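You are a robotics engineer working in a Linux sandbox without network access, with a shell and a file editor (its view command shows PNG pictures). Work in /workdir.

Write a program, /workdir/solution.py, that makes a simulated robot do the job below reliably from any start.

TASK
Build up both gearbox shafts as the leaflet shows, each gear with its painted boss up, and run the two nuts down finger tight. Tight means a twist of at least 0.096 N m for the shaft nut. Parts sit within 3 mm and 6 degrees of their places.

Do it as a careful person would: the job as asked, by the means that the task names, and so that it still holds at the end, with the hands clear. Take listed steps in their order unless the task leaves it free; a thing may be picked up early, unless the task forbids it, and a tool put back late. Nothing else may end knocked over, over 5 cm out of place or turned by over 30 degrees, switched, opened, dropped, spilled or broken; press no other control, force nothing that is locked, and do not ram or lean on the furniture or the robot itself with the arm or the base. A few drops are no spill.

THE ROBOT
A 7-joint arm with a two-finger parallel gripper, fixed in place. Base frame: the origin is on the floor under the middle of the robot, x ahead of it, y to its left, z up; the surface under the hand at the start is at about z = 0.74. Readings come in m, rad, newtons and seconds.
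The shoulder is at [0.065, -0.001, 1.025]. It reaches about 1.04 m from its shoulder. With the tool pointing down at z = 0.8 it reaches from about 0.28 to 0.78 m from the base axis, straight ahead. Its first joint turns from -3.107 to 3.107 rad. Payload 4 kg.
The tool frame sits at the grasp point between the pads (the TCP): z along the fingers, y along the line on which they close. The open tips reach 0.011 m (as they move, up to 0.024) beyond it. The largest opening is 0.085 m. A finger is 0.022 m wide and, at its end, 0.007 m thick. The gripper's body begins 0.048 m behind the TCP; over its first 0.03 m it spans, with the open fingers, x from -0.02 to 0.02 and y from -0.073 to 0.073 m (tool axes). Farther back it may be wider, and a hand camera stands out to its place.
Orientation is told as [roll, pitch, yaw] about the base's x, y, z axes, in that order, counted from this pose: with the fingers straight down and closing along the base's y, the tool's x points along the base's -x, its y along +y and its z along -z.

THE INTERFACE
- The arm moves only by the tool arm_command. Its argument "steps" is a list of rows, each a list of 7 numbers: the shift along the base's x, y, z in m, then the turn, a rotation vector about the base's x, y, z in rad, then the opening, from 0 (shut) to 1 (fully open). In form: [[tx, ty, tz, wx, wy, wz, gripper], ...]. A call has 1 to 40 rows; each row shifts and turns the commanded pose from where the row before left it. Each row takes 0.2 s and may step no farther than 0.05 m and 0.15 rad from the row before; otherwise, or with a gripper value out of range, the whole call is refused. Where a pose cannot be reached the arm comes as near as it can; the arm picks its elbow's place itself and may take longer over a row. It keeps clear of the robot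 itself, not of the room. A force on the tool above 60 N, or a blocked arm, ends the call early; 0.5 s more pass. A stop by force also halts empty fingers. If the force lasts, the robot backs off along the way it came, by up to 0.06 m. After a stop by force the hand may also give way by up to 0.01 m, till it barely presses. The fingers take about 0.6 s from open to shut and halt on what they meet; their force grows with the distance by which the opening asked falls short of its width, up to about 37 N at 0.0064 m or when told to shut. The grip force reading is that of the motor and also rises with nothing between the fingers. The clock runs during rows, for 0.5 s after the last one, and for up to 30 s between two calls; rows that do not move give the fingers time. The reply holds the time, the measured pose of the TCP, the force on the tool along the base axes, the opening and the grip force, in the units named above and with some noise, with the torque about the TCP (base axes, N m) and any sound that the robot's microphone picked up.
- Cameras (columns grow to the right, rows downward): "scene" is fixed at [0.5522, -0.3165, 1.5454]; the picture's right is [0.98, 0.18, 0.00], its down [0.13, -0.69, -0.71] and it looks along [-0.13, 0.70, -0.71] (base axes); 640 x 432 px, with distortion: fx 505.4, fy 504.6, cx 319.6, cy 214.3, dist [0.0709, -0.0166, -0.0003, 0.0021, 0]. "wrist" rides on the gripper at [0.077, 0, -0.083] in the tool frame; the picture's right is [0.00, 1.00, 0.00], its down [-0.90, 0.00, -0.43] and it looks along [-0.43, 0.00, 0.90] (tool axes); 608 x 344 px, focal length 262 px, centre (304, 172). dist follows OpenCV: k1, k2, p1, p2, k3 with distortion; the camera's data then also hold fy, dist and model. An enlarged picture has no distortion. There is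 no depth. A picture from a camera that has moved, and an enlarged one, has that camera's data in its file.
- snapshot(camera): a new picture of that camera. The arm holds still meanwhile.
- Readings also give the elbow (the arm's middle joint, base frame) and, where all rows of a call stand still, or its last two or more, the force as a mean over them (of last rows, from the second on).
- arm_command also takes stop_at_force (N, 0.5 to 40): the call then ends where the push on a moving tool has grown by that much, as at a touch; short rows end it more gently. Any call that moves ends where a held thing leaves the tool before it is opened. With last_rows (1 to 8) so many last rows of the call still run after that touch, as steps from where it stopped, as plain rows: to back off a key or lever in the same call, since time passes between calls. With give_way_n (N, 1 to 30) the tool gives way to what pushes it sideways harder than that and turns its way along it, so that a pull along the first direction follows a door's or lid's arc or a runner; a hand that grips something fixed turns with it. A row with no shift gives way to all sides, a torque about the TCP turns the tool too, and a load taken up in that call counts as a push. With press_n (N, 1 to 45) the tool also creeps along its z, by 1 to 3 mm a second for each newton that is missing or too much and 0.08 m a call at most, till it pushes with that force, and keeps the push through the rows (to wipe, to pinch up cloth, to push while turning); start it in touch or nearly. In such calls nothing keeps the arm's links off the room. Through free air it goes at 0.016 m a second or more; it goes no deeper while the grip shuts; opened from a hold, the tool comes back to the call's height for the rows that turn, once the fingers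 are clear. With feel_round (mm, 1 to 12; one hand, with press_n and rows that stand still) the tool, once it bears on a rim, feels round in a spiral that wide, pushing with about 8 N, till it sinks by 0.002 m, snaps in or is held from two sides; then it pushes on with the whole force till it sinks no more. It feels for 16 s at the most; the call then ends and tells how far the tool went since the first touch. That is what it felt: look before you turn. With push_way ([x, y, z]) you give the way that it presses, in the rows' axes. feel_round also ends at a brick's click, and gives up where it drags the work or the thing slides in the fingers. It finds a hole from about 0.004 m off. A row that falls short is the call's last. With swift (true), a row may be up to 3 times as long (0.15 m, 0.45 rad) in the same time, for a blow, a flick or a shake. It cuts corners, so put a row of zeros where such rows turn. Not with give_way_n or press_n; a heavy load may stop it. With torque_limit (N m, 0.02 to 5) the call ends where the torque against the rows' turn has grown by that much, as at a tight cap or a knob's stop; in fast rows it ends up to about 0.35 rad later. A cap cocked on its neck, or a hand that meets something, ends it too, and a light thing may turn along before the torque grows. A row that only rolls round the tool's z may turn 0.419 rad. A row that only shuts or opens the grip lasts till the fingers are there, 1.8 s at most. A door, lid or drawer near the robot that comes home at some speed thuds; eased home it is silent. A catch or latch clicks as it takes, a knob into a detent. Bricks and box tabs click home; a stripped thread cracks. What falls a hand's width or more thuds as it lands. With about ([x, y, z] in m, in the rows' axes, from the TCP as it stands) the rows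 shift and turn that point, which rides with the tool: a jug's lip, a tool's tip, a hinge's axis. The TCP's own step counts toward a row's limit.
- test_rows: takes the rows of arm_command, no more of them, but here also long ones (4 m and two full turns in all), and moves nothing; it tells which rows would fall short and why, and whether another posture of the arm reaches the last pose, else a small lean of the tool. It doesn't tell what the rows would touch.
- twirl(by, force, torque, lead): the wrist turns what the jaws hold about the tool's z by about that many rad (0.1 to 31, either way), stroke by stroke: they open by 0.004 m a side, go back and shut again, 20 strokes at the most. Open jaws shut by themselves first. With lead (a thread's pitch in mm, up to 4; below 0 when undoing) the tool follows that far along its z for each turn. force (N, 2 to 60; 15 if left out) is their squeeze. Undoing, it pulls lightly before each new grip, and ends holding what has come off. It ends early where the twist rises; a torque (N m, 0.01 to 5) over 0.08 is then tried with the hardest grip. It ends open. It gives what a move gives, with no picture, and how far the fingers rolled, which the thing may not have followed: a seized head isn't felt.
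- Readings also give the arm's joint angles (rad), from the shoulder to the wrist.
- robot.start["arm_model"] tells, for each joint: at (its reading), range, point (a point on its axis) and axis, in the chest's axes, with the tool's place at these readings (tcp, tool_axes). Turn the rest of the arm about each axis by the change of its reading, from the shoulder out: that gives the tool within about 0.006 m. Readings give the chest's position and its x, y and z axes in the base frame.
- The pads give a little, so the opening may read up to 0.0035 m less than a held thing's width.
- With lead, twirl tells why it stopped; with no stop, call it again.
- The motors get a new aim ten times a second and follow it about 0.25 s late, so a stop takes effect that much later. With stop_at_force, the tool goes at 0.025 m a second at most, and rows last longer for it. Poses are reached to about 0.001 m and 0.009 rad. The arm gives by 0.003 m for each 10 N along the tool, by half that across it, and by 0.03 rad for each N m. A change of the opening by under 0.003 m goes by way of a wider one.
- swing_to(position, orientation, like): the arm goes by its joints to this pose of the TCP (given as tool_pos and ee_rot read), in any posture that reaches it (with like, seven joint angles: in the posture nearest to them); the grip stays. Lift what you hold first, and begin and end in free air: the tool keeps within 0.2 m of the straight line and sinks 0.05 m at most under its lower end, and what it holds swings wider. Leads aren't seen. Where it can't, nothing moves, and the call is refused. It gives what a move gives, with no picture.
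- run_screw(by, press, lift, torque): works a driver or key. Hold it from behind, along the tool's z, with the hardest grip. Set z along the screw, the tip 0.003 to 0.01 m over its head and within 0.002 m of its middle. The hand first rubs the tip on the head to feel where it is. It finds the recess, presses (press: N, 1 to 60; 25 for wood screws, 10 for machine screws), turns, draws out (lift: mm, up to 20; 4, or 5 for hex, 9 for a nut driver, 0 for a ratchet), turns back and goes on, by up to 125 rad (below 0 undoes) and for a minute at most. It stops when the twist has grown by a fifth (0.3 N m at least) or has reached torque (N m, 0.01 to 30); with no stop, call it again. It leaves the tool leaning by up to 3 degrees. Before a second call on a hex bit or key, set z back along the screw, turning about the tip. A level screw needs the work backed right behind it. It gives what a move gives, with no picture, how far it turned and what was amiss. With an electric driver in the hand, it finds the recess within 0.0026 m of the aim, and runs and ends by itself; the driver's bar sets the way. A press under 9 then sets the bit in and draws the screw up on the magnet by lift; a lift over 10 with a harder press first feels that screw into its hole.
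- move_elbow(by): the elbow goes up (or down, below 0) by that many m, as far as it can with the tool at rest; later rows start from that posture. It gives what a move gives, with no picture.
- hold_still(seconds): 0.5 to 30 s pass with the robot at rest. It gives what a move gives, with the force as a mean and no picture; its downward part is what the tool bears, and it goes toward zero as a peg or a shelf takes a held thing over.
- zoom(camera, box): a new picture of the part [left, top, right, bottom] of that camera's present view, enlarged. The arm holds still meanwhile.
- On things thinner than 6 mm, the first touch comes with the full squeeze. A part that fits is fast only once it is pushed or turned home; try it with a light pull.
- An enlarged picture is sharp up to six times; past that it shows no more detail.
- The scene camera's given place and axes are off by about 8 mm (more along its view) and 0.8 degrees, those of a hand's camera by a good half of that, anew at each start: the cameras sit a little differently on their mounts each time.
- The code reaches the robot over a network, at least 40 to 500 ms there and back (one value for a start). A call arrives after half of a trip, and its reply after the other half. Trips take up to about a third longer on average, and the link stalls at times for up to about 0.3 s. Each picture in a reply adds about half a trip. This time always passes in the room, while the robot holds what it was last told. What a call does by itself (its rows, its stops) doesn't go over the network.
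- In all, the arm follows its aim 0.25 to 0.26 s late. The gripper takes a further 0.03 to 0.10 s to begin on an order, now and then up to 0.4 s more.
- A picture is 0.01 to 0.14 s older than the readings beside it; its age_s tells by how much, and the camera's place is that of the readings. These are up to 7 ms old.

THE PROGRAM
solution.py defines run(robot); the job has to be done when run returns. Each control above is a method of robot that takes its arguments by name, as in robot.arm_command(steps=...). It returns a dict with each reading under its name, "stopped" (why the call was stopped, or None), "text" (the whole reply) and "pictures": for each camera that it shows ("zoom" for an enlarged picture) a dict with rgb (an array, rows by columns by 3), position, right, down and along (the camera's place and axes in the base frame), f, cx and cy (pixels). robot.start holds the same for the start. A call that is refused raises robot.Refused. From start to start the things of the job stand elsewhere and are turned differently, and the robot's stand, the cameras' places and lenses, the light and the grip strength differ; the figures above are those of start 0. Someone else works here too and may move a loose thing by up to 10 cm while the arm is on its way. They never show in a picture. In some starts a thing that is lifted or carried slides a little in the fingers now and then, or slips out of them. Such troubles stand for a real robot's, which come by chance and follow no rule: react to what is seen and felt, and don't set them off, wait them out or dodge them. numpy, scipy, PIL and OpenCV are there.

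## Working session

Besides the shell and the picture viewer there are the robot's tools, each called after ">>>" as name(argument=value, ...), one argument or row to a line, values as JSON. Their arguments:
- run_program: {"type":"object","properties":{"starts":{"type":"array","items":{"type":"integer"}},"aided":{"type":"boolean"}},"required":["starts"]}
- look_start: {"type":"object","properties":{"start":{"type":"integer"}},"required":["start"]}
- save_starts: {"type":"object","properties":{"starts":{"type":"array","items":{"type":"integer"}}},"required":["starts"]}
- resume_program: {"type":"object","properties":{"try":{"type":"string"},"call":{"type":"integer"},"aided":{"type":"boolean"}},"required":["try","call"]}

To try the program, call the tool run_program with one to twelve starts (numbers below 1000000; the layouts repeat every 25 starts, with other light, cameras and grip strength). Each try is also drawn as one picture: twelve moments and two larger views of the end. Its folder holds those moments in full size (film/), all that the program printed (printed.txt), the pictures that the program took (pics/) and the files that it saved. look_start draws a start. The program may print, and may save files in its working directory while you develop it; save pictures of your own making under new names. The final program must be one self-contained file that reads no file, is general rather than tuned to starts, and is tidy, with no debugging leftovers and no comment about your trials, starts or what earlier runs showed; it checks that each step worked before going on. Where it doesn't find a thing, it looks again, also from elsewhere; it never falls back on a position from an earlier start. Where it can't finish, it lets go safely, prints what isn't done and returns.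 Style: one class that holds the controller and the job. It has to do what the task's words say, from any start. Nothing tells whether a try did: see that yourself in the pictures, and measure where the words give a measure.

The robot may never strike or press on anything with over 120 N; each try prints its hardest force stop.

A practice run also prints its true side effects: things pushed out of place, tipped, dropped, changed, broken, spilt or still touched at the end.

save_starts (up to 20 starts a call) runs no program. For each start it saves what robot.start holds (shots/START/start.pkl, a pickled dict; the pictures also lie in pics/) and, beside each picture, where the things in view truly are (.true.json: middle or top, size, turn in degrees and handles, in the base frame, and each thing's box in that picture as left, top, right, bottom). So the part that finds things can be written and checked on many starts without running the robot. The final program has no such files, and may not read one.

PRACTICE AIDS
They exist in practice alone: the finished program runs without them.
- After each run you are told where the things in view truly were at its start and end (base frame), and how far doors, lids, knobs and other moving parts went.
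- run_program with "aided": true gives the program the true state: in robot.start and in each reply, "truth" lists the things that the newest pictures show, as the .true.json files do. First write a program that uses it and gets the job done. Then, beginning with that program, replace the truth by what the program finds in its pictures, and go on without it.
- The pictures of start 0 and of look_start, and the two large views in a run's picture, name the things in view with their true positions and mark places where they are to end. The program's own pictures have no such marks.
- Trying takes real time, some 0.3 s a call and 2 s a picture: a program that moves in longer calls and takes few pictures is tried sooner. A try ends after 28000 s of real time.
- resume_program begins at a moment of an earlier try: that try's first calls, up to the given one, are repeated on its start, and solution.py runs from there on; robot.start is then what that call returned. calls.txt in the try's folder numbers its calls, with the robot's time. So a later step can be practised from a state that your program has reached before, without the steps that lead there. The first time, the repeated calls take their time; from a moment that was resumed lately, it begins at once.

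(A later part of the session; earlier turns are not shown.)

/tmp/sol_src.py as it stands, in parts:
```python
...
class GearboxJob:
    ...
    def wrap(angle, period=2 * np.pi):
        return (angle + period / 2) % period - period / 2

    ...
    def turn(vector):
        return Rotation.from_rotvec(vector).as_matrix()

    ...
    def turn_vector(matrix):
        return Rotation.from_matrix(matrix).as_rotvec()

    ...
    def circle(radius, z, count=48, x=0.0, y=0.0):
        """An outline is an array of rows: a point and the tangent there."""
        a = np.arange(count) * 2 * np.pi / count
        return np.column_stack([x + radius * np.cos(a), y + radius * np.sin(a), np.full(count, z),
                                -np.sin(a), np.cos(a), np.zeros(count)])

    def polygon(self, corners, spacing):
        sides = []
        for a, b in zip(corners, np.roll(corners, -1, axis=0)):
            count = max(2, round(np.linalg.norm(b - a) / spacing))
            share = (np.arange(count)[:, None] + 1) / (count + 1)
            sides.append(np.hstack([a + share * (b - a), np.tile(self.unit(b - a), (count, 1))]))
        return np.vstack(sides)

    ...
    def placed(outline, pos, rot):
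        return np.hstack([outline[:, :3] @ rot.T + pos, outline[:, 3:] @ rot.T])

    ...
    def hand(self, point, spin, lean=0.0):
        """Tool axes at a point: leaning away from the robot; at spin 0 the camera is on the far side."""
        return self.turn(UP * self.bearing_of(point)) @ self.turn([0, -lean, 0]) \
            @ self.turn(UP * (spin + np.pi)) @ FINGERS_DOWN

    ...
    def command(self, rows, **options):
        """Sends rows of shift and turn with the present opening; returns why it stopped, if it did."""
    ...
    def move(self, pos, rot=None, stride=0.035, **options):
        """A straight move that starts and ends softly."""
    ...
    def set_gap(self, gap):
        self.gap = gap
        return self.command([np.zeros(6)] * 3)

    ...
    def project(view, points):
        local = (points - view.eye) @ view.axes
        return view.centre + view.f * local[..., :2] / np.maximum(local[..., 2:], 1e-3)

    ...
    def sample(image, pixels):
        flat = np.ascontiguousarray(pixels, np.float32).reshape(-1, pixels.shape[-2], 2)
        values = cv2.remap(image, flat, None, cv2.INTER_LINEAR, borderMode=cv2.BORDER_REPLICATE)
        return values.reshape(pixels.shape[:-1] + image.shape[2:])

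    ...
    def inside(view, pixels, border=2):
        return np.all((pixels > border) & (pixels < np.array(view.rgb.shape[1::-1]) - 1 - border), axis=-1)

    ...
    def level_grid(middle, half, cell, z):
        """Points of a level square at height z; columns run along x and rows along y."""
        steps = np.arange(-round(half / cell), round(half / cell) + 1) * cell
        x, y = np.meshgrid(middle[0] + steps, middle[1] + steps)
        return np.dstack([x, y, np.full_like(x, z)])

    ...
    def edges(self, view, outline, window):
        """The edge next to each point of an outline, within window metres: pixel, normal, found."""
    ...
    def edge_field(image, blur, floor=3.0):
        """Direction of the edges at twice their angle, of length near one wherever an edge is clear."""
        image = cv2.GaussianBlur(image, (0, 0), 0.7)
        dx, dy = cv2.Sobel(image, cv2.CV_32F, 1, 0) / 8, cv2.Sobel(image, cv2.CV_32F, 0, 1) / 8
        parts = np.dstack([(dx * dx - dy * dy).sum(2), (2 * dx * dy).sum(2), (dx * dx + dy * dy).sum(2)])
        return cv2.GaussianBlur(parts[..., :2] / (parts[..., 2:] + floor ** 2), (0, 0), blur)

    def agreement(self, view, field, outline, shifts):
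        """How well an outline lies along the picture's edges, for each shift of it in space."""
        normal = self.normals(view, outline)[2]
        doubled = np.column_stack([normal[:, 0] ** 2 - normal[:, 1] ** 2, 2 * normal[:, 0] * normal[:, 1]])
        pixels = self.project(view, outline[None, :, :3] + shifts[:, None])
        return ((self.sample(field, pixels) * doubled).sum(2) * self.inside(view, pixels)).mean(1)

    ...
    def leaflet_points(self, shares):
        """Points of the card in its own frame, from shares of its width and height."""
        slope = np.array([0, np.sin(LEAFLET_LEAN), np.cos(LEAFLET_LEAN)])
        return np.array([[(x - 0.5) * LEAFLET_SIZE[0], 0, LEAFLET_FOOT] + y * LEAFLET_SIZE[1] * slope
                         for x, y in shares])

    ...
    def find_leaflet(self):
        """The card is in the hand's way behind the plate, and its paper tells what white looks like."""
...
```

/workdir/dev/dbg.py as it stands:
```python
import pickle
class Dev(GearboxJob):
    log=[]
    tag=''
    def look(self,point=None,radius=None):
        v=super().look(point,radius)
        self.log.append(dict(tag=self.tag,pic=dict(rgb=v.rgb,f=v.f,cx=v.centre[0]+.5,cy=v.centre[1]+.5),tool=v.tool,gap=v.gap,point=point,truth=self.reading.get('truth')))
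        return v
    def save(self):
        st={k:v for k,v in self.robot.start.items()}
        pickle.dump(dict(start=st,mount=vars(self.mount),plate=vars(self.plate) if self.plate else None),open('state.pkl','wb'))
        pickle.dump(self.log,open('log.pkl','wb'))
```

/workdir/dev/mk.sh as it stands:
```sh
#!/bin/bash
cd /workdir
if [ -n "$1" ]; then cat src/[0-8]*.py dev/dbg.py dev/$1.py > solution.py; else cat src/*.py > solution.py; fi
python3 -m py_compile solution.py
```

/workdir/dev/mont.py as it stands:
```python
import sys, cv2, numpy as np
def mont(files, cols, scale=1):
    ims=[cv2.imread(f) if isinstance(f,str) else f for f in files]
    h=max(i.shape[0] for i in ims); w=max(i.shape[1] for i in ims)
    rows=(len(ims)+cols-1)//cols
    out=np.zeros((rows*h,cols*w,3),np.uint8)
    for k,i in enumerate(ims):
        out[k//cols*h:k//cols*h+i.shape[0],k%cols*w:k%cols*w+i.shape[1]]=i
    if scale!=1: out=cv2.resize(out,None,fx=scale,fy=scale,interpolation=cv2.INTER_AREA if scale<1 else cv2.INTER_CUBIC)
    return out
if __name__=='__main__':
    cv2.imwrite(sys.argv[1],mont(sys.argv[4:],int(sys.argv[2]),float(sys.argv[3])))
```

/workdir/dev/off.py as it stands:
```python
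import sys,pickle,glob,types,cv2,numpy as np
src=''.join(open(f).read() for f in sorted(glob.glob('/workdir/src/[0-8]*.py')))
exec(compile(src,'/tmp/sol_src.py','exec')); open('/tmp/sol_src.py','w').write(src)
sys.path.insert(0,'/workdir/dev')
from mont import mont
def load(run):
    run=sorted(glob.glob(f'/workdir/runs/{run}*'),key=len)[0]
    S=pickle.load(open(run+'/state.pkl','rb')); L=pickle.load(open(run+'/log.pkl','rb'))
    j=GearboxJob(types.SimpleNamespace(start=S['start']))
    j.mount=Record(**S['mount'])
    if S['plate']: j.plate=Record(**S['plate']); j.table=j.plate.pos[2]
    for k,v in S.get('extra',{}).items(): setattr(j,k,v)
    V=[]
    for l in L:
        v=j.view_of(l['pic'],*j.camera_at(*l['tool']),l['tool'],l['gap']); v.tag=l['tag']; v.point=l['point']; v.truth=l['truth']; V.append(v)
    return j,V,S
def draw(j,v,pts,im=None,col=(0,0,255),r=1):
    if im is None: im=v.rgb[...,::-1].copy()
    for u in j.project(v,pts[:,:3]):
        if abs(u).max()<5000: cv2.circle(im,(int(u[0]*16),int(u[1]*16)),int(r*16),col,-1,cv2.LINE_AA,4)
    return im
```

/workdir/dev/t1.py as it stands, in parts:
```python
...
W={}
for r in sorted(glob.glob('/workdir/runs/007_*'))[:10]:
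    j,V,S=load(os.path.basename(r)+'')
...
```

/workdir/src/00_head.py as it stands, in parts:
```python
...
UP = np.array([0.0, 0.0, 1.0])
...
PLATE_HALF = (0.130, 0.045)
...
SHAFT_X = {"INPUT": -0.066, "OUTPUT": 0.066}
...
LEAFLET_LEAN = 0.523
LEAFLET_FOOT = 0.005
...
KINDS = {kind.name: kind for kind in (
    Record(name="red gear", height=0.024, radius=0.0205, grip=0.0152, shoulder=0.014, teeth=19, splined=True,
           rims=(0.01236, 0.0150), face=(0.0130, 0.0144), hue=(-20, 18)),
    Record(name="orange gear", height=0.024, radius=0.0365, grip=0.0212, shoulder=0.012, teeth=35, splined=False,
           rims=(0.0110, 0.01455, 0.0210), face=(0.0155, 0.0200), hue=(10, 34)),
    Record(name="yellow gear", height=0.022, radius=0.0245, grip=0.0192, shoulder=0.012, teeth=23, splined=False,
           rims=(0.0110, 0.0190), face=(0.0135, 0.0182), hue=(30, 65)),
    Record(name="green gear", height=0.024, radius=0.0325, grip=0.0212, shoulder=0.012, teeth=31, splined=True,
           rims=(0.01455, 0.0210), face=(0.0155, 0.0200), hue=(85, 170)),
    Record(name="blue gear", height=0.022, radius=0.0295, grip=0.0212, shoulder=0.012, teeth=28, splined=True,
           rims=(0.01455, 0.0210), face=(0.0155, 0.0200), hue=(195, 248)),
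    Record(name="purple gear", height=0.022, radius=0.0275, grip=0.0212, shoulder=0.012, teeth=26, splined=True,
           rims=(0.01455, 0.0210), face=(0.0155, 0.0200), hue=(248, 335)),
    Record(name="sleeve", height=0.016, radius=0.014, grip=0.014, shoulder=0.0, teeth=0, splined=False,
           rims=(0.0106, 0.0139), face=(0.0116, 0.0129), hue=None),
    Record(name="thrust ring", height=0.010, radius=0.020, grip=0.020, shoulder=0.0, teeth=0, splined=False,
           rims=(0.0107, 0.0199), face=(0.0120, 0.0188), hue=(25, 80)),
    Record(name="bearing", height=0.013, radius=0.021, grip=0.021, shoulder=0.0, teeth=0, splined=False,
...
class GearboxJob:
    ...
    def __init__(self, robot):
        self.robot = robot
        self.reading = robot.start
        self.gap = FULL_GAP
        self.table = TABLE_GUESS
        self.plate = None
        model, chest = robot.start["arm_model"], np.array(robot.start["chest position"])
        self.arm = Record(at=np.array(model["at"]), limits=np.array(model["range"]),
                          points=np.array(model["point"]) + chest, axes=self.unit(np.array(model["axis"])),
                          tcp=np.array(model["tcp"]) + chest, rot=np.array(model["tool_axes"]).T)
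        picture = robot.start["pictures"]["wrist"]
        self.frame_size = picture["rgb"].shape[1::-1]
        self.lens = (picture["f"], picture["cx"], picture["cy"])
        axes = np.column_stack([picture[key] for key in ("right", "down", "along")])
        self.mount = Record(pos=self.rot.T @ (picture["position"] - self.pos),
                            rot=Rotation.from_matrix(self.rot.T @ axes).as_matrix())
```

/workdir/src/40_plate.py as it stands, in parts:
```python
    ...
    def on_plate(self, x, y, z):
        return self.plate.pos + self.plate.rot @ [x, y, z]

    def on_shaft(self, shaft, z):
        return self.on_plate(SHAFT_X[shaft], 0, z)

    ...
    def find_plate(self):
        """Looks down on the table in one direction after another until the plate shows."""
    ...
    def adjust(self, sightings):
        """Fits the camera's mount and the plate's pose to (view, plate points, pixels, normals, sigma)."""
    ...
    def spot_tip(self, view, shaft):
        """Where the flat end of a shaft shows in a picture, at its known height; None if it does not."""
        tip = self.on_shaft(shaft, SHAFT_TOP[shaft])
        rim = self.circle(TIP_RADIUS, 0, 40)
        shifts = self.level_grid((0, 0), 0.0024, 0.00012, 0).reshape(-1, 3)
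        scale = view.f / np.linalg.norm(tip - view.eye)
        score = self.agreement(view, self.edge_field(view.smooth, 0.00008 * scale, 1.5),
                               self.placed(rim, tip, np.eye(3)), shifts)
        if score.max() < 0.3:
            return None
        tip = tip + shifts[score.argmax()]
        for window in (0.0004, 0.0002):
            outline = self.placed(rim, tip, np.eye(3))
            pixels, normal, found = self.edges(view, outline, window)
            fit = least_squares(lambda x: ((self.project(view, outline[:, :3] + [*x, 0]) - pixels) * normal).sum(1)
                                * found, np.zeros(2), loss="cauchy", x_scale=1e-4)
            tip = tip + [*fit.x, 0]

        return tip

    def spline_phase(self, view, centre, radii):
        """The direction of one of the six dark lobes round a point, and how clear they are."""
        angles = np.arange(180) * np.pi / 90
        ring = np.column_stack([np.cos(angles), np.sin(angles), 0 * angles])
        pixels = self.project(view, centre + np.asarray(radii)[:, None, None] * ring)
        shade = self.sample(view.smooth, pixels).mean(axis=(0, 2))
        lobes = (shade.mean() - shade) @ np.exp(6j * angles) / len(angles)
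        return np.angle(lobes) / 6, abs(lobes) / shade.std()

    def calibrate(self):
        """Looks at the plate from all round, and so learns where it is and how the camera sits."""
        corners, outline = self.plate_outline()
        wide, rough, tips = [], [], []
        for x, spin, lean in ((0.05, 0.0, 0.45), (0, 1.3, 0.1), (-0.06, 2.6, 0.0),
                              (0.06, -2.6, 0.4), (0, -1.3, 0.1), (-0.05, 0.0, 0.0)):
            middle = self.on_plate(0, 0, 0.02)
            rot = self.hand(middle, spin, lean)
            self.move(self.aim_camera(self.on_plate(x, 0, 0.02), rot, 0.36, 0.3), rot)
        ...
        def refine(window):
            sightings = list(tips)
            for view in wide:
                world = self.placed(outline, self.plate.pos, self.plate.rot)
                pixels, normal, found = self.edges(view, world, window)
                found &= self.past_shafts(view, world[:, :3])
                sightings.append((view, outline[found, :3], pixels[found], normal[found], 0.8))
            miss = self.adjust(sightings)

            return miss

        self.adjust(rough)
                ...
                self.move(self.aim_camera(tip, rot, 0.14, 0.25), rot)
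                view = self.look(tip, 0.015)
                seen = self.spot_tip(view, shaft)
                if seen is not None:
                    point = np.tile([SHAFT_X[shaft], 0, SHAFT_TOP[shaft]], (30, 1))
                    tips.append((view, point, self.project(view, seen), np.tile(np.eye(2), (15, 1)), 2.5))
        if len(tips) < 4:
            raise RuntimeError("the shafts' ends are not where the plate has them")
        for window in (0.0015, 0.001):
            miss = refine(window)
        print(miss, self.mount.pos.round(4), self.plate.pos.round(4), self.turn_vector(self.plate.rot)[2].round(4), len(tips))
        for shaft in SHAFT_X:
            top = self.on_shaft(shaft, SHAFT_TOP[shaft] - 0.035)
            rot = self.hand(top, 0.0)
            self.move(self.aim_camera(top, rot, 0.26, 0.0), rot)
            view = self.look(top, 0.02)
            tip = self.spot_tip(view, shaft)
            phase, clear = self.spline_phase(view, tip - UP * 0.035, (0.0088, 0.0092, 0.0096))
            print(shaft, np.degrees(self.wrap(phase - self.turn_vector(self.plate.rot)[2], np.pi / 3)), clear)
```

View /workdir/dev/m.png

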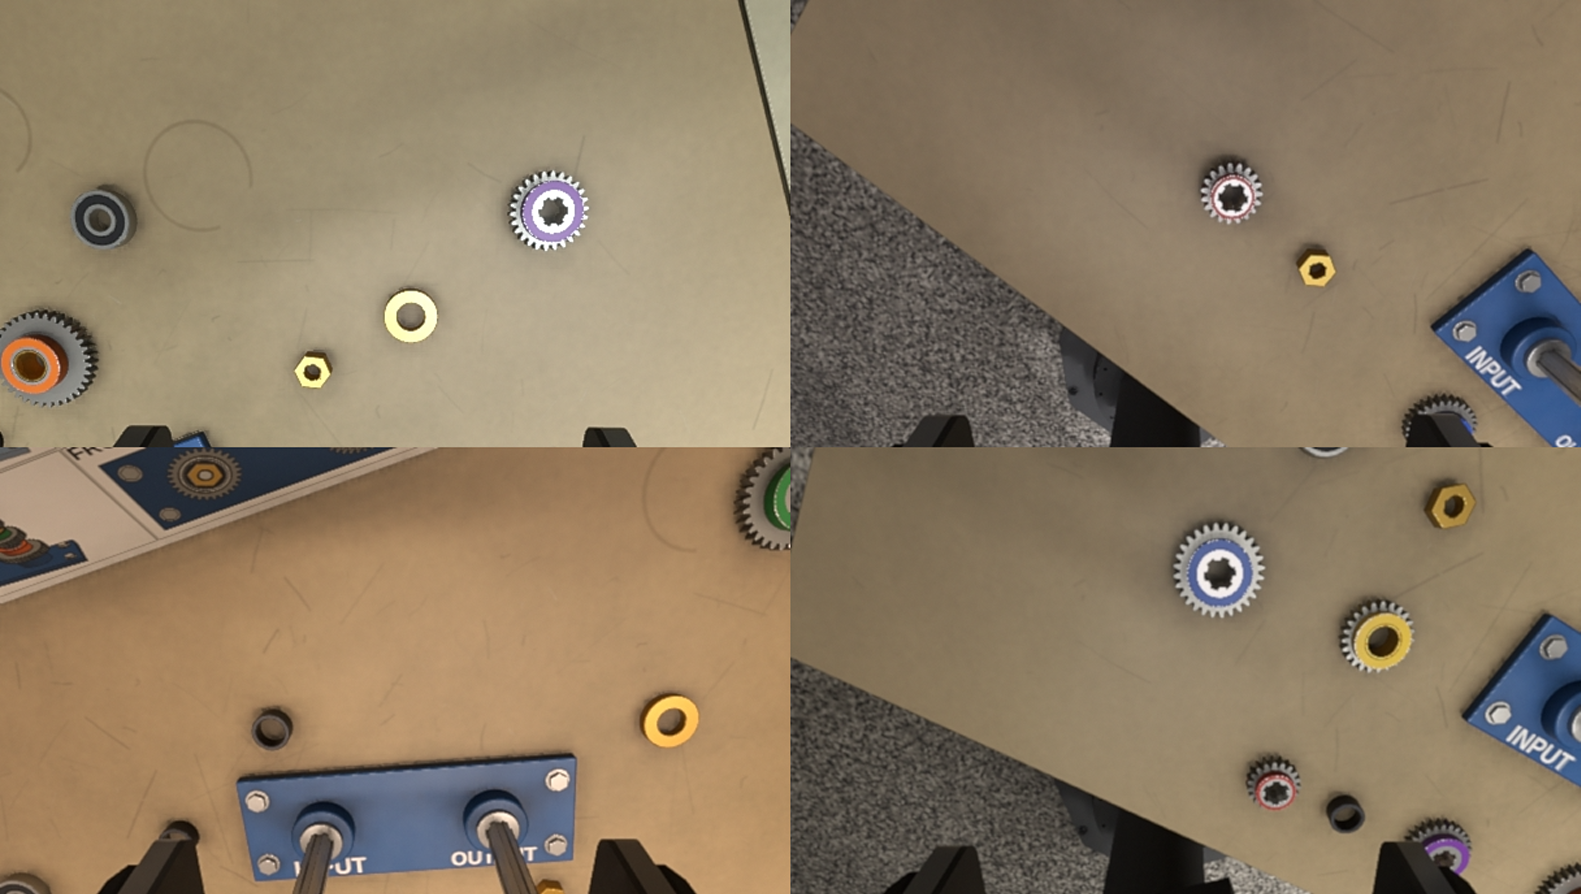

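```bash
cd /workdir && python3 - <<'E'
s=open('src/00_head.py').read()
s=s.replace("hue=(-20, 18)","hue=(-35, 12)").replace("hue=(10, 34)","hue=(10, 36)").replace("hue=(30, 65)","hue=(36, 75)").replace("hue=(85, 170)","hue=(100, 170)").replace("hue=(195, 248)","hue=(200, 245)").replace("hue=(248, 335)","hue=(245, 310)").replace("hue=(25, 80)","hue=(30, 110)")
s=s.replace('''        self.plate = None
''','''        self.plate = self.leaflet = None
        self.white = np.ones(3)
        self.loose = []
        self.stacks = {shaft: [] for shaft in SHAFT_X}
''')
open('src/00_head.py','w').write(s)
s=open('src/40_plate.py').read()
a=s.index("    def spline_phase"); b=s.index("    def calibrate")
s=s[:a]+s[b:]
a=s.index("        for window in (0.0015, 0.001):"); 
s=s[:a]+'''        for window in (0.0015, 0.001):
            miss = refine(window)
        if miss > 1.5:
            raise RuntimeError("the pictures of the plate do not agree")

'''
s=s.replace('''            miss = self.adjust(sightings)

            return miss
''','''            return self.adjust(sightings)
''').replace('''            tip = tip + [*fit.x, 0]

        return tip''','''            tip = tip + [*fit.x, 0]
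        return tip''')
open('src/40_plate.py','w').write(s)
E
cat > src/50_parts.py <<'E'
    # ------------------------------------------------------------------ seeing the parts
    # A part's pose is the middle of its top and its axes; the z axis points out of that top.

    def ring_colours(self, view, pos, rot, radii, count=180):
        """The picture's colours on circles round a part's axis: radius by angle by colour."""
        ring = self.circle(1.0, 0.0, count)[:, :3] @ rot.T
        return self.sample(view.smooth, self.project(view, pos + np.asarray(radii)[:, None, None] * ring))

    def hue_of(self, colours):
        """Hue in degrees, saturation and brightness of the median of some colours."""
        colour = np.median(colours.reshape(-1, 3), axis=0) / self.white / 255
        hue, saturation, value = cv2.cvtColor(colour[None, None].astype(np.float32), cv2.COLOR_RGB2HSV)[0, 0]
        return self.wrap(hue - 140, 360) + 140, saturation, value

    def rim_peaks(self, view, rims, middle, half):
        """Points level with middle round which the picture has edges on the given circles."""
        cell = max(0.0005, np.linalg.norm(middle - view.eye) / view.f)
        grid = self.level_grid(middle, half, cell, middle[2])
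        pixels = self.project(view, grid)
        field = self.edge_field(self.sample(view.smooth, pixels), 0.5) * self.inside(view, pixels)[..., None]
        x, y, _ = np.moveaxis(self.level_grid((0, 0), max(rims) + 0.003, cell, 0), 2, 0)
        bands = [np.exp(-((np.hypot(x, y) - rim) / max(0.0006, 0.7 * cell)) ** 2) for rim in rims]
        pattern = sum(band / band.sum() for band in bands) / len(rims) * np.exp(2j * np.arctan2(y, x))
        score = cv2.filter2D(field[..., 0], -1, pattern.real) + cv2.filter2D(field[..., 1], -1, pattern.imag)
        width = 2 * round(0.01 / cell) + 1
        peaks = np.argwhere((score > 0.55) & (score == cv2.dilate(score, np.ones((width, width), np.uint8))))
        return [(score[row, column], grid[row, column]) for row, column in peaks]

    def outline_of(self, kind):
        if kind.name != "nut":
            return np.vstack([self.circle(rim, 0, 60) for rim in kind.rims])
        corners = self.circle(kind.radius, 0, 6)[:, :3] @ self.turn(UP * np.pi / 6)
        return np.vstack([self.circle(kind.rims[0], 0, 36), self.polygon(corners, 0.001)])

    def fit_part(self, view, kind, pos, rot, windows, play):
        """Fits a part's pose to the edges near it; play is how far its height and its tilt may give."""
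        outline, scale = self.outline_of(kind), np.linalg.norm(pos - view.eye) / view.f
        spread, x = np.array([0.02, 0.02, play[0], play[1], play[1], 0.5]), np.zeros(6)

        def pose(x):
            return pos + rot @ x[:3], rot @ self.turn([x[3], x[4], 0]) @ self.turn(UP * x[5] * (kind.name == "nut"))

        def misses(x):
            return ((self.project(view, self.placed(outline, *pose(x))[:, :3]) - pixels) * normal).sum(1) * scale

        for window in windows:
            pixels, normal, found = self.edges(view, self.placed(outline, *pose(x)), window)
            sigma = max(window / 3, 0.4 * scale)
            x = least_squares(lambda x: np.r_[misses(x) * found / sigma, np.repeat(x / spread, 10)], x,
                              loss="cauchy", x_scale=spread).x
        return *pose(x), np.mean(found & (np.abs(misses(x)) < max(0.0004, scale)))

    def turned_to_match(self, view, kind, pos, rot):
        """A part's axes turned so that x points at a groove of its bore, or at a flat of a nut."""
        if kind.splined:
            shade = self.ring_colours(view, pos, rot, (0.0093, 0.0097, 0.0101))
            land = np.median(self.ring_colours(view, pos, rot, (0.0114,))[0], axis=0)
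            unlike = np.linalg.norm(shade - land, axis=2).mean(0)
            angle = np.angle(unlike @ np.exp(12j * np.pi * np.arange(len(unlike)) / len(unlike))) / 6
        elif kind.name == "nut":
            field = self.edge_field(view.smooth, 0.0002 * view.f / np.linalg.norm(pos - view.eye))
            angle = max(np.radians(np.arange(-30, 30, 2)), key=lambda a: self.agreement(
                view, field, self.placed(self.outline_of(kind), pos, rot @ self.turn(UP * a)), np.zeros((1, 3)))[0])
        else:
            angle = 0.0
        return rot @ self.turn(UP * angle)

    def looks_like(self, view, kind, pos, rot):
        """Whether the colour and the teeth of what shows at a pose are those of this kind of part."""
        hue, saturation, value = self.hue_of(self.ring_colours(view, pos, rot, np.linspace(*kind.face, 3)))
        around = self.hue_of(self.ring_colours(view, pos, rot, kind.radius + np.array([0.008, 0.012])))[2]
        if kind.hue is None:
            return saturation < 0.2 and value < 0.9 * around
        gear = kind if kind.teeth else KINDS["yellow gear"]
        shade = self.ring_colours(view, pos - rot[:, 2] * (gear.height - gear.shoulder), rot,
                                  (gear.radius - 0.0022,), 256)[0].mean(1)
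        toothed = np.linalg.norm(np.fft.rfft(shade)[gear.teeth - 3:gear.teeth + 4]) / 256 > 0.04 * shade.mean()
        return kind.hue[0] < hue < kind.hue[1] and saturation > 0.1 and (toothed == bool(kind.teeth)
                                                                         or kind.name == "nut")

    def spot_parts(self, view, middle, half, kinds=None):
        """The parts that lie the right way up on the table in a picture."""
        found = []
        for kind in kinds or KINDS.values():
            level = np.array([*middle[:2], self.table + kind.height])
            for score, pos in self.rim_peaks(view, kind.rims, level, half):
                rim = self.circle(kind.radius, 0, 12)[:, :3] + pos
                if self.inside(view, self.project(view, rim)).all() and self.on_table(view, pos) \
                        and self.looks_like(view, kind, pos, np.eye(3)):
                    pos, rot, fit = self.fit_part(view, kind, pos, self.turned_to_match(view, kind, pos, np.eye(3)),
                                                  (0.001, 0.0006), (1e-5, 1e-4))
                    found.append(Record(kind=kind, pos=pos, rot=rot, score=score, fit=fit))
        parts = []
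        for part in sorted(found, key=lambda part: -part.score - 20 * part.kind.radius):
            if part.score > (0.55 if part.kind.teeth else 0.72) \
                    and all(np.linalg.norm(part.pos - other.pos) > other.kind.radius + 0.008 for other in parts):
                parts.append(part)
        return parts

    def on_table(self, view, pos):
        """Whether the camera's line to a point passes the leaflet and ends beside the plate."""
        sight = pos + np.linspace(0, 1, 40)[:, None] * (view.eye - pos)
        beside = (np.abs((pos - self.plate.pos) @ self.plate.rot)[:2] > PLATE_HALF).any()
        return beside and self.to_leaflet(sight).min() > 0

    def to_leaflet(self, points):
        """Distances to the wedge that the card and its foot take up."""
        x, y, z = np.moveaxis((points - self.leaflet.pos) @ self.leaflet.rot, -1, 0)
        top = self.leaflet_points([(1, 1)])[0]
        front = (z - LEAFLET_FOOT) * np.sin(LEAFLET_LEAN) - y * np.cos(LEAFLET_LEAN)
        return np.max([np.abs(x) - top[0], y - top[1] - 0.03, z - top[2], front, -y - 0.003], axis=0)

E
cd dev; cat > t2.py <<'E'
from off import *
import glob,os,collections,time
np.set_printoptions(suppress=True,linewidth=200)
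def kname(n): return {'black spacer sleeve':'sleeve','sealed bearing':'bearing','bronze thrust ring':'thrust ring','shaft nut':'nut'}.get(n,n.replace(' marked',''))
R=collections.defaultdict(list)
for r in sorted(glob.glob('/workdir/runs/007_*')):
    j,V,S=load(os.path.basename(r)); T=S['start']['truth']; seen=set()
    t0=time.time()
    for vi,v in enumerate(V):
        if v.tag!='scan': continue
        hit=set()
        for p in j.spot_parts(v,v.point,0.35):
            i=min(range(13),key=lambda i:np.linalg.norm(np.array(T[i]['centre'][:2])-p.pos[:2])); d=p.pos[:2]-T[i]['centre'][:2]
            if kname(T[i]['name'])==p.kind.name and np.linalg.norm(d)<0.004:
                hit.add(i); R[p.kind.name].append([p.score,p.fit,*(d*1000),np.degrees(j.wrap(j.turn_vector(p.rot)[2]-np.radians(T[i]['yaw']),np.pi/3))])
            else: print('FALSE',r[-9:],vi,p.kind.name,round(p.score,2),round(p.fit,2),j.project(v,p.pos).round(),T[i]['name'],d.round(3))
        for i,t in enumerate(T):
            k=KINDS[kname(t['name'])]; c=np.array([*t['centre'][:2],j.table+k.height])
            if i not in hit and j.inside(v,j.project(v,j.circle(k.radius+.003,0,16)[:,:3]+c)).all(): print('missed',r[-9:],vi,k.name,j.project(v,c).round())
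        seen|=hit
    print(r[-9:],round(time.time()-t0,1),'never seen',[T[i]['name'] for i in range(13) if i not in seen])
for k,x in R.items():
    x=np.array(x); print(k,len(x),x.min(0).round(2),np.median(x,0).round(2),x.max(0).round(2))
E
python3 t2.py
cat > e6.py <<'E'
def run(robot):
    j=Dev(robot)
    try:
        j.tag='find'; j.find_plate()
        j.tag='cal'; j.calibrate()
        j.tag='leaf'; j.find_leaflet()
        print('table',j.table)
        T=robot.start['truth']
        best=max(((x,y) for x in np.arange(-.3,.3,.02) for y in (-.12,-.1,-.14)),key=lambda p:min(np.linalg.norm(j.on_plate(*p,0)[:2]-t['centre'][:2]) for t in T))
        P=j.on_plate(*best,0); rot=j.hand(P,0)
        j.move(P+UP*0.3,rot); j.move(P+UP*0.035)
        def touch(d):
            r=j.command([np.r_[0,0,-0.001,0,0,0]]*d,stop_at_force=2)
            print(j.reading['text'])
            j.command([np.zeros(6)]*3); print('   ',r,j.pos[2]-j.table,j.reading.get('mean force'),j.reading['finger_gap'])
        for g in (0.085,0.055,0.042,0.028):
            j.move(P+UP*0.032); j.set_gap(g); touch(30)
        j.move(P+UP*0.25)
        tip=j.on_shaft('OUTPUT',0.162); rot=j.hand(tip,0)
        j.move(tip+UP*0.07,rot)
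        for g in (0.042,0.028):
            j.set_gap(g); j.move(tip-UP*0.035); touch(40); print('palm',tip[2]-j.pos[2]); j.look()
        j.move(tip+UP*0.07,rot)
    finally:
        j.save()
E
python3 - <<'E'
s=open('/workdir/dev/dbg.py').read()
s=s.replace("plate=vars(self.plate) if self.plate else None)","plate=vars(self.plate) if self.plate else None,extra=dict(leaflet=self.leaflet,white=self.white))")
open('/workdir/dev/dbg.py','w').write(s)
E
./mk.sh e6
```

```text
_start105 7.8 never seen []
_start111 7.1 never seen []
FALSE _start131 20 sleeve 0.81 0.47 [586.  77.] sealed bearing [-0.004  0.002]
_start131 6.9 never seen []
7_start27 6.9 never seen []
7_start33 6.6 never seen []
7_start53 6.7 never seen []
missed 7_start59 21 sleeve [135. 305.]
7_start59 7.2 never seen []
07_start7 7.2 never seen []
missed 7_start79 18 purple gear [502. 318.]
7_start79 7.1 never seen []
FALSE 7_start85 17 sleeve 0.81 0.63 [365. 322.] sealed bearing [ 0.002 -0.002]
7_start85 7.1 never seen []
yellow gear 18 [  0.74   0.68  -0.9   -0.99 -19.  ] [ 0.91  0.98 -0.04  0.28 13.  ] [ 0.97  1.    0.46  1.35 30.  ]
nut 34 [ 0.82  0.78 -0.96 -0.96 -9.12] [ 0.89  0.92  0.03  0.13 -0.68] [0.92 1.   1.   1.12 6.95]
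sleeve 34 [  0.77   0.66  -1.23  -1.24 -30.  ] [ 0.81  0.96 -0.27 -0.21  5.  ] [ 0.84  1.    0.75  1.3  29.  ]
blue gear 17 [ 0.67  0.76 -1.22 -1.09 -1.89] [ 0.94  0.98 -0.28 -0.36 -0.07] [0.95 1.   0.42 0.17 1.25]
red gear 16 [ 0.63  0.79 -0.92 -1.36 -0.7 ] [ 0.82  0.97 -0.21  0.05  0.08] [0.91 1.   1.87 1.14 0.7 ]
orange gear 13 [  0.96   0.92  -0.54  -0.79 -27.  ] [  0.96   0.98  -0.25  -0.24 -21.  ] [ 0.97  1.    0.91  0.81 14.  ]
bearing 33 [  0.91   0.93  -1.17  -1.49 -30.  ] [  0.97   1.    -0.19   0.15 -17.  ] [ 0.99  1.    0.61  1.69 28.  ]
thrust ring 15 [  0.92   0.92  -0.49  -1.08 -30.  ] [ 0.97  1.    0.03 -0.01 -8.  ] [ 0.98  1.    1.09  1.92 26.  ]
purple gear 15 [ 0.8   0.95 -0.73 -0.7  -0.84] [ 0.86  0.98 -0.18  0.02  0.08] [0.93 1.   0.76 1.01 0.99]
green gear 12 [ 0.9   0.95 -0.58 -0.87 -0.6 ] [0.94 0.98 0.03 0.19 0.51] [0.95 1.   1.41 0.91 0.8 ]
```

>>> run_program(
  starts=[3],
  aided=true,
)

```text
start 3: the program ran to its end; ended at 132 s after 61 calls; force stops 0; side effects: none; picture: runs/008_start3/film.png
truly, at the start (base frame, m): red marked gear middle [0.462, -0.028, 0.752], turned 45.0 degrees; black spacer sleeve middle [0.69, 0.227, 0.748], turned -21.0 degrees; yellow marked gear middle [0.615, 0.229, 0.751], turned -112.0 degrees; blue marked gear middle [0.453, 0.242, 0.751], turned -177.0 degrees; sealed bearing middle [0.559, 0.309, 0.746], turned 179.0 degrees; orange marked gear middle [0.663, -0.242, 0.752], turned -98.0 degrees; black spacer sleeve middle [0.483, 0.125, 0.748], turned -6.0 degrees; green marked gear middle [0.764, -0.308, 0.752], turned 86.0 degrees; bronze thrust ring middle [0.709, -0.411, 0.745], turned 130.0 degrees; purple marked gear middle [0.474, -0.414, 0.751], turned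 169.0 degrees; sealed bearing middle [0.546, -0.236, 0.746], turned -154.0 degrees; shaft nut middle [0.381, 0.153, 0.747], turned -12.0 degrees; shaft nut middle [0.717, -0.093, 0.747], turned 152.0 degrees
truly, at the end (base frame, m): red marked gear middle [0.462, -0.028, 0.752], turned 45.0 degrees; black spacer sleeve middle [0.69, 0.227, 0.748], turned -21.0 degrees; yellow marked gear middle [0.615, 0.229, 0.751], turned -112.0 degrees; blue marked gear middle [0.453, 0.242, 0.751], turned -177.0 degrees; sealed bearing middle [0.559, 0.309, 0.746], turned 179.0 degrees; orange marked gear middle [0.663, -0.242, 0.752], turned -98.0 degrees; black spacer sleeve middle [0.483, 0.125, 0.748], turned -6.0 degrees; green marked gear middle [0.764, -0.308, 0.752], turned 86.0 degrees; bronze thrust ring middle [0.709, -0.411, 0.745], turned 130.0 degrees; purple marked gear middle [0.474, -0.414, 0.751], turned 169.0 degrees; sealed bearing middle [0.546, -0.236, 0.746], turned -154.0 degrees; shaft nut middle [0.381, 0.153, 0.747], turned -12.0 degrees; shaft nut middle [0.717, -0.093, 0.747], turned 152.0 degrees; leaflet middle [0.889, 0.128, 0.873], turned -86.0 degrees
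 row's line, as far along as the tool got 0.022299607182003633 [0.01, 0.04, 0.19] 0.0424
clock: 106.0
tool_pos: [0.4755, -0.1415, 0.7635]
ee_rot: [-0.002, 0.0, 2.819]
wrist_force: [0.0, -0.8, 0.6]
wrist_torque: [-0.01, 0.05, -0.02]
finger_gap: 0.0283
finger_force: 0.3
joint angles: [-0.024, 0.75, 0.459, 1.894, -0.546, 0.623, 0.504]
elbow: [0.3481, -0.0102, 1.3302]
joints allow a turn about the tool's z of: [4.189, -4.014]
chest position: [0.0, -0.0001, 1.0247]
chest axes: [[1.0, 0.0, 0.0], [0.0, 1.0, 0.0], [0.0, 0.0, 1.0]]
stopped in row 12: the force on the tool changed by as much as was asked; the commanded pose now lies on the row's line, as far along as the tool got
    stopped in row 12: the force on the tool changed by as much as was asked; the commanded pose now lies on the row's line, as far along as the tool got 0.0235996071820036 [0.08, 0.0, -0.14] 0.0282
clock: 120.4
tool_pos: [0.614, -0.1064, 0.8527]
ee_rot: [0.0, -0.005, 2.951]
wrist_force: [-0.3, -0.4, -0.4]
wrist_torque: [0.01, 0.0, 0.01]
finger_gap: 0.0421
finger_force: 0.1
joint angles: [0.087, 0.819, 0.525, 1.346, -0.422, 1.093, 0.305]
elbow: [0.3671, 0.0181, 1.3086]
joints allow a turn about the tool's z of: [3.84, -3.665]
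chest position: [0.0, -0.0001, 1.0247]
chest axes: [[1.0, 0.0, 0.0], [0.0, 1.0, 0.0], [0.0, 0.0, 1.0]]
stopped in row 19: the force on the tool changed by as much as was asked; the commanded pose now lies on the row's line, as far along as the tool got
    stopped in row 19: the force on the tool changed by as much as was asked; the commanded pose now lies on the row's line, as far along as the tool got 0.11279960718200366 [0.03, -0.08, 0.51] 0.0421
palm 0.049200392817996264
clock: 128.1
tool_pos: [0.615, -0.1075, 0.8529]
ee_rot: [0.0, -0.005, 2.951]
wrist_force: [-1.4, 0.4, 1.4]
wrist_torque: [0.01, -0.04, -0.01]
finger_gap: 0.028
finger_force: 0.1
joint angles: [0.08, 0.82, 0.52, 1.34, -0.419, 1.096, 0.304]
elbow: [0.3673, 0.0178, 1.3094]
joints allow a turn about the tool's z of: [3.84, -3.665]
chest position: [0.0, -0.0001, 1.0247]
chest axes: [[1.0, 0.0, 0.0], [0.0, 1.0, 0.0], [0.0, 0.0, 1.0]]
stopped in row 17: the force on the tool changed by as much as was asked; the commanded pose now lies on the row's line, as far along as the tool got
    stopped in row 17: the force on the tool changed by as much as was asked; the commanded pose now lies on the row's line, as far along as the tool got 0.11299960718200364 [-0.06, -0.15, 0.02] 0.028
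palm 0.049000392817996286
```

```bash
cd /workdir && grep -E "^table|^    stopped|^palm" runs/008_start3/printed.txt | sed 's/stopped in.*tool got//' ; python3 -c "
import numpy as np
for g in (0.085,0.055,0.042,0.028): print(g,0.011+np.sqrt(0.0572**2-(g/2-0.0049)**2)-0.0431)"; python3 - <<'E'
import pickle
S=pickle.load(open('/workdir/runs/008_start3/state.pkl','rb')); print(S['start']['arm_model']['range'])
E
cat runs/008_start3/calls.txt | head -70 | cut -c1-110 | tail -25
```

```text
table 0.7399003928179964
     0.010999607182003657 [-0.14, -0.05, 0.19] 0.0852
     0.020199607182003643 [-0.18, 0.07, 0.27] 0.0551
     0.022299607182003633 [0.01, 0.04, 0.19] 0.0424
     0.0235996071820036 [0.08, 0.0, -0.14] 0.0282
     0.11279960718200366 [0.03, -0.08, 0.51] 0.0421
palm 0.049200392817996264
     0.11299960718200364 [-0.06, -0.15, 0.02] 0.028
palm 0.049000392817996286
0.085 0.011005452091353826
0.055 0.02044597986525705
0.042 0.022787430255022875
0.028 0.024371497235331024
[[-3.05433, 3.05433], [-2.19911, 2.19911], [-3.05433, 3.05433], [0.03491, 2.53073], [-3.05433, 3.05433], [-2.04204, 2.04204], [-3.05433, 3.05433]]
37 88.2 s arm_command
38 89.6 s arm_command
39 93.1 s arm_command
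40 94.3 s arm_command
41 95.3 s arm_command
42 96.7 s arm_command
43 99.5 s arm_command
44 100.7 s arm_command
45 101.7 s arm_command
46 103.0 s arm_command
47 106.0 s arm_command
48 107.2 s arm_command
49 109.9 s arm_command
50 112.3 s arm_command
51 114.1 s arm_command
52 116.1 s arm_command
53 120.4 s arm_command
54 121.6 s arm_command
55 121.7 s snapshot
56 123.1 s arm_command
57 124.1 s arm_command
58 128.1 s arm_command
59 129.3 s arm_command
60 129.4 s snapshot
61 131.6 s arm_command
```

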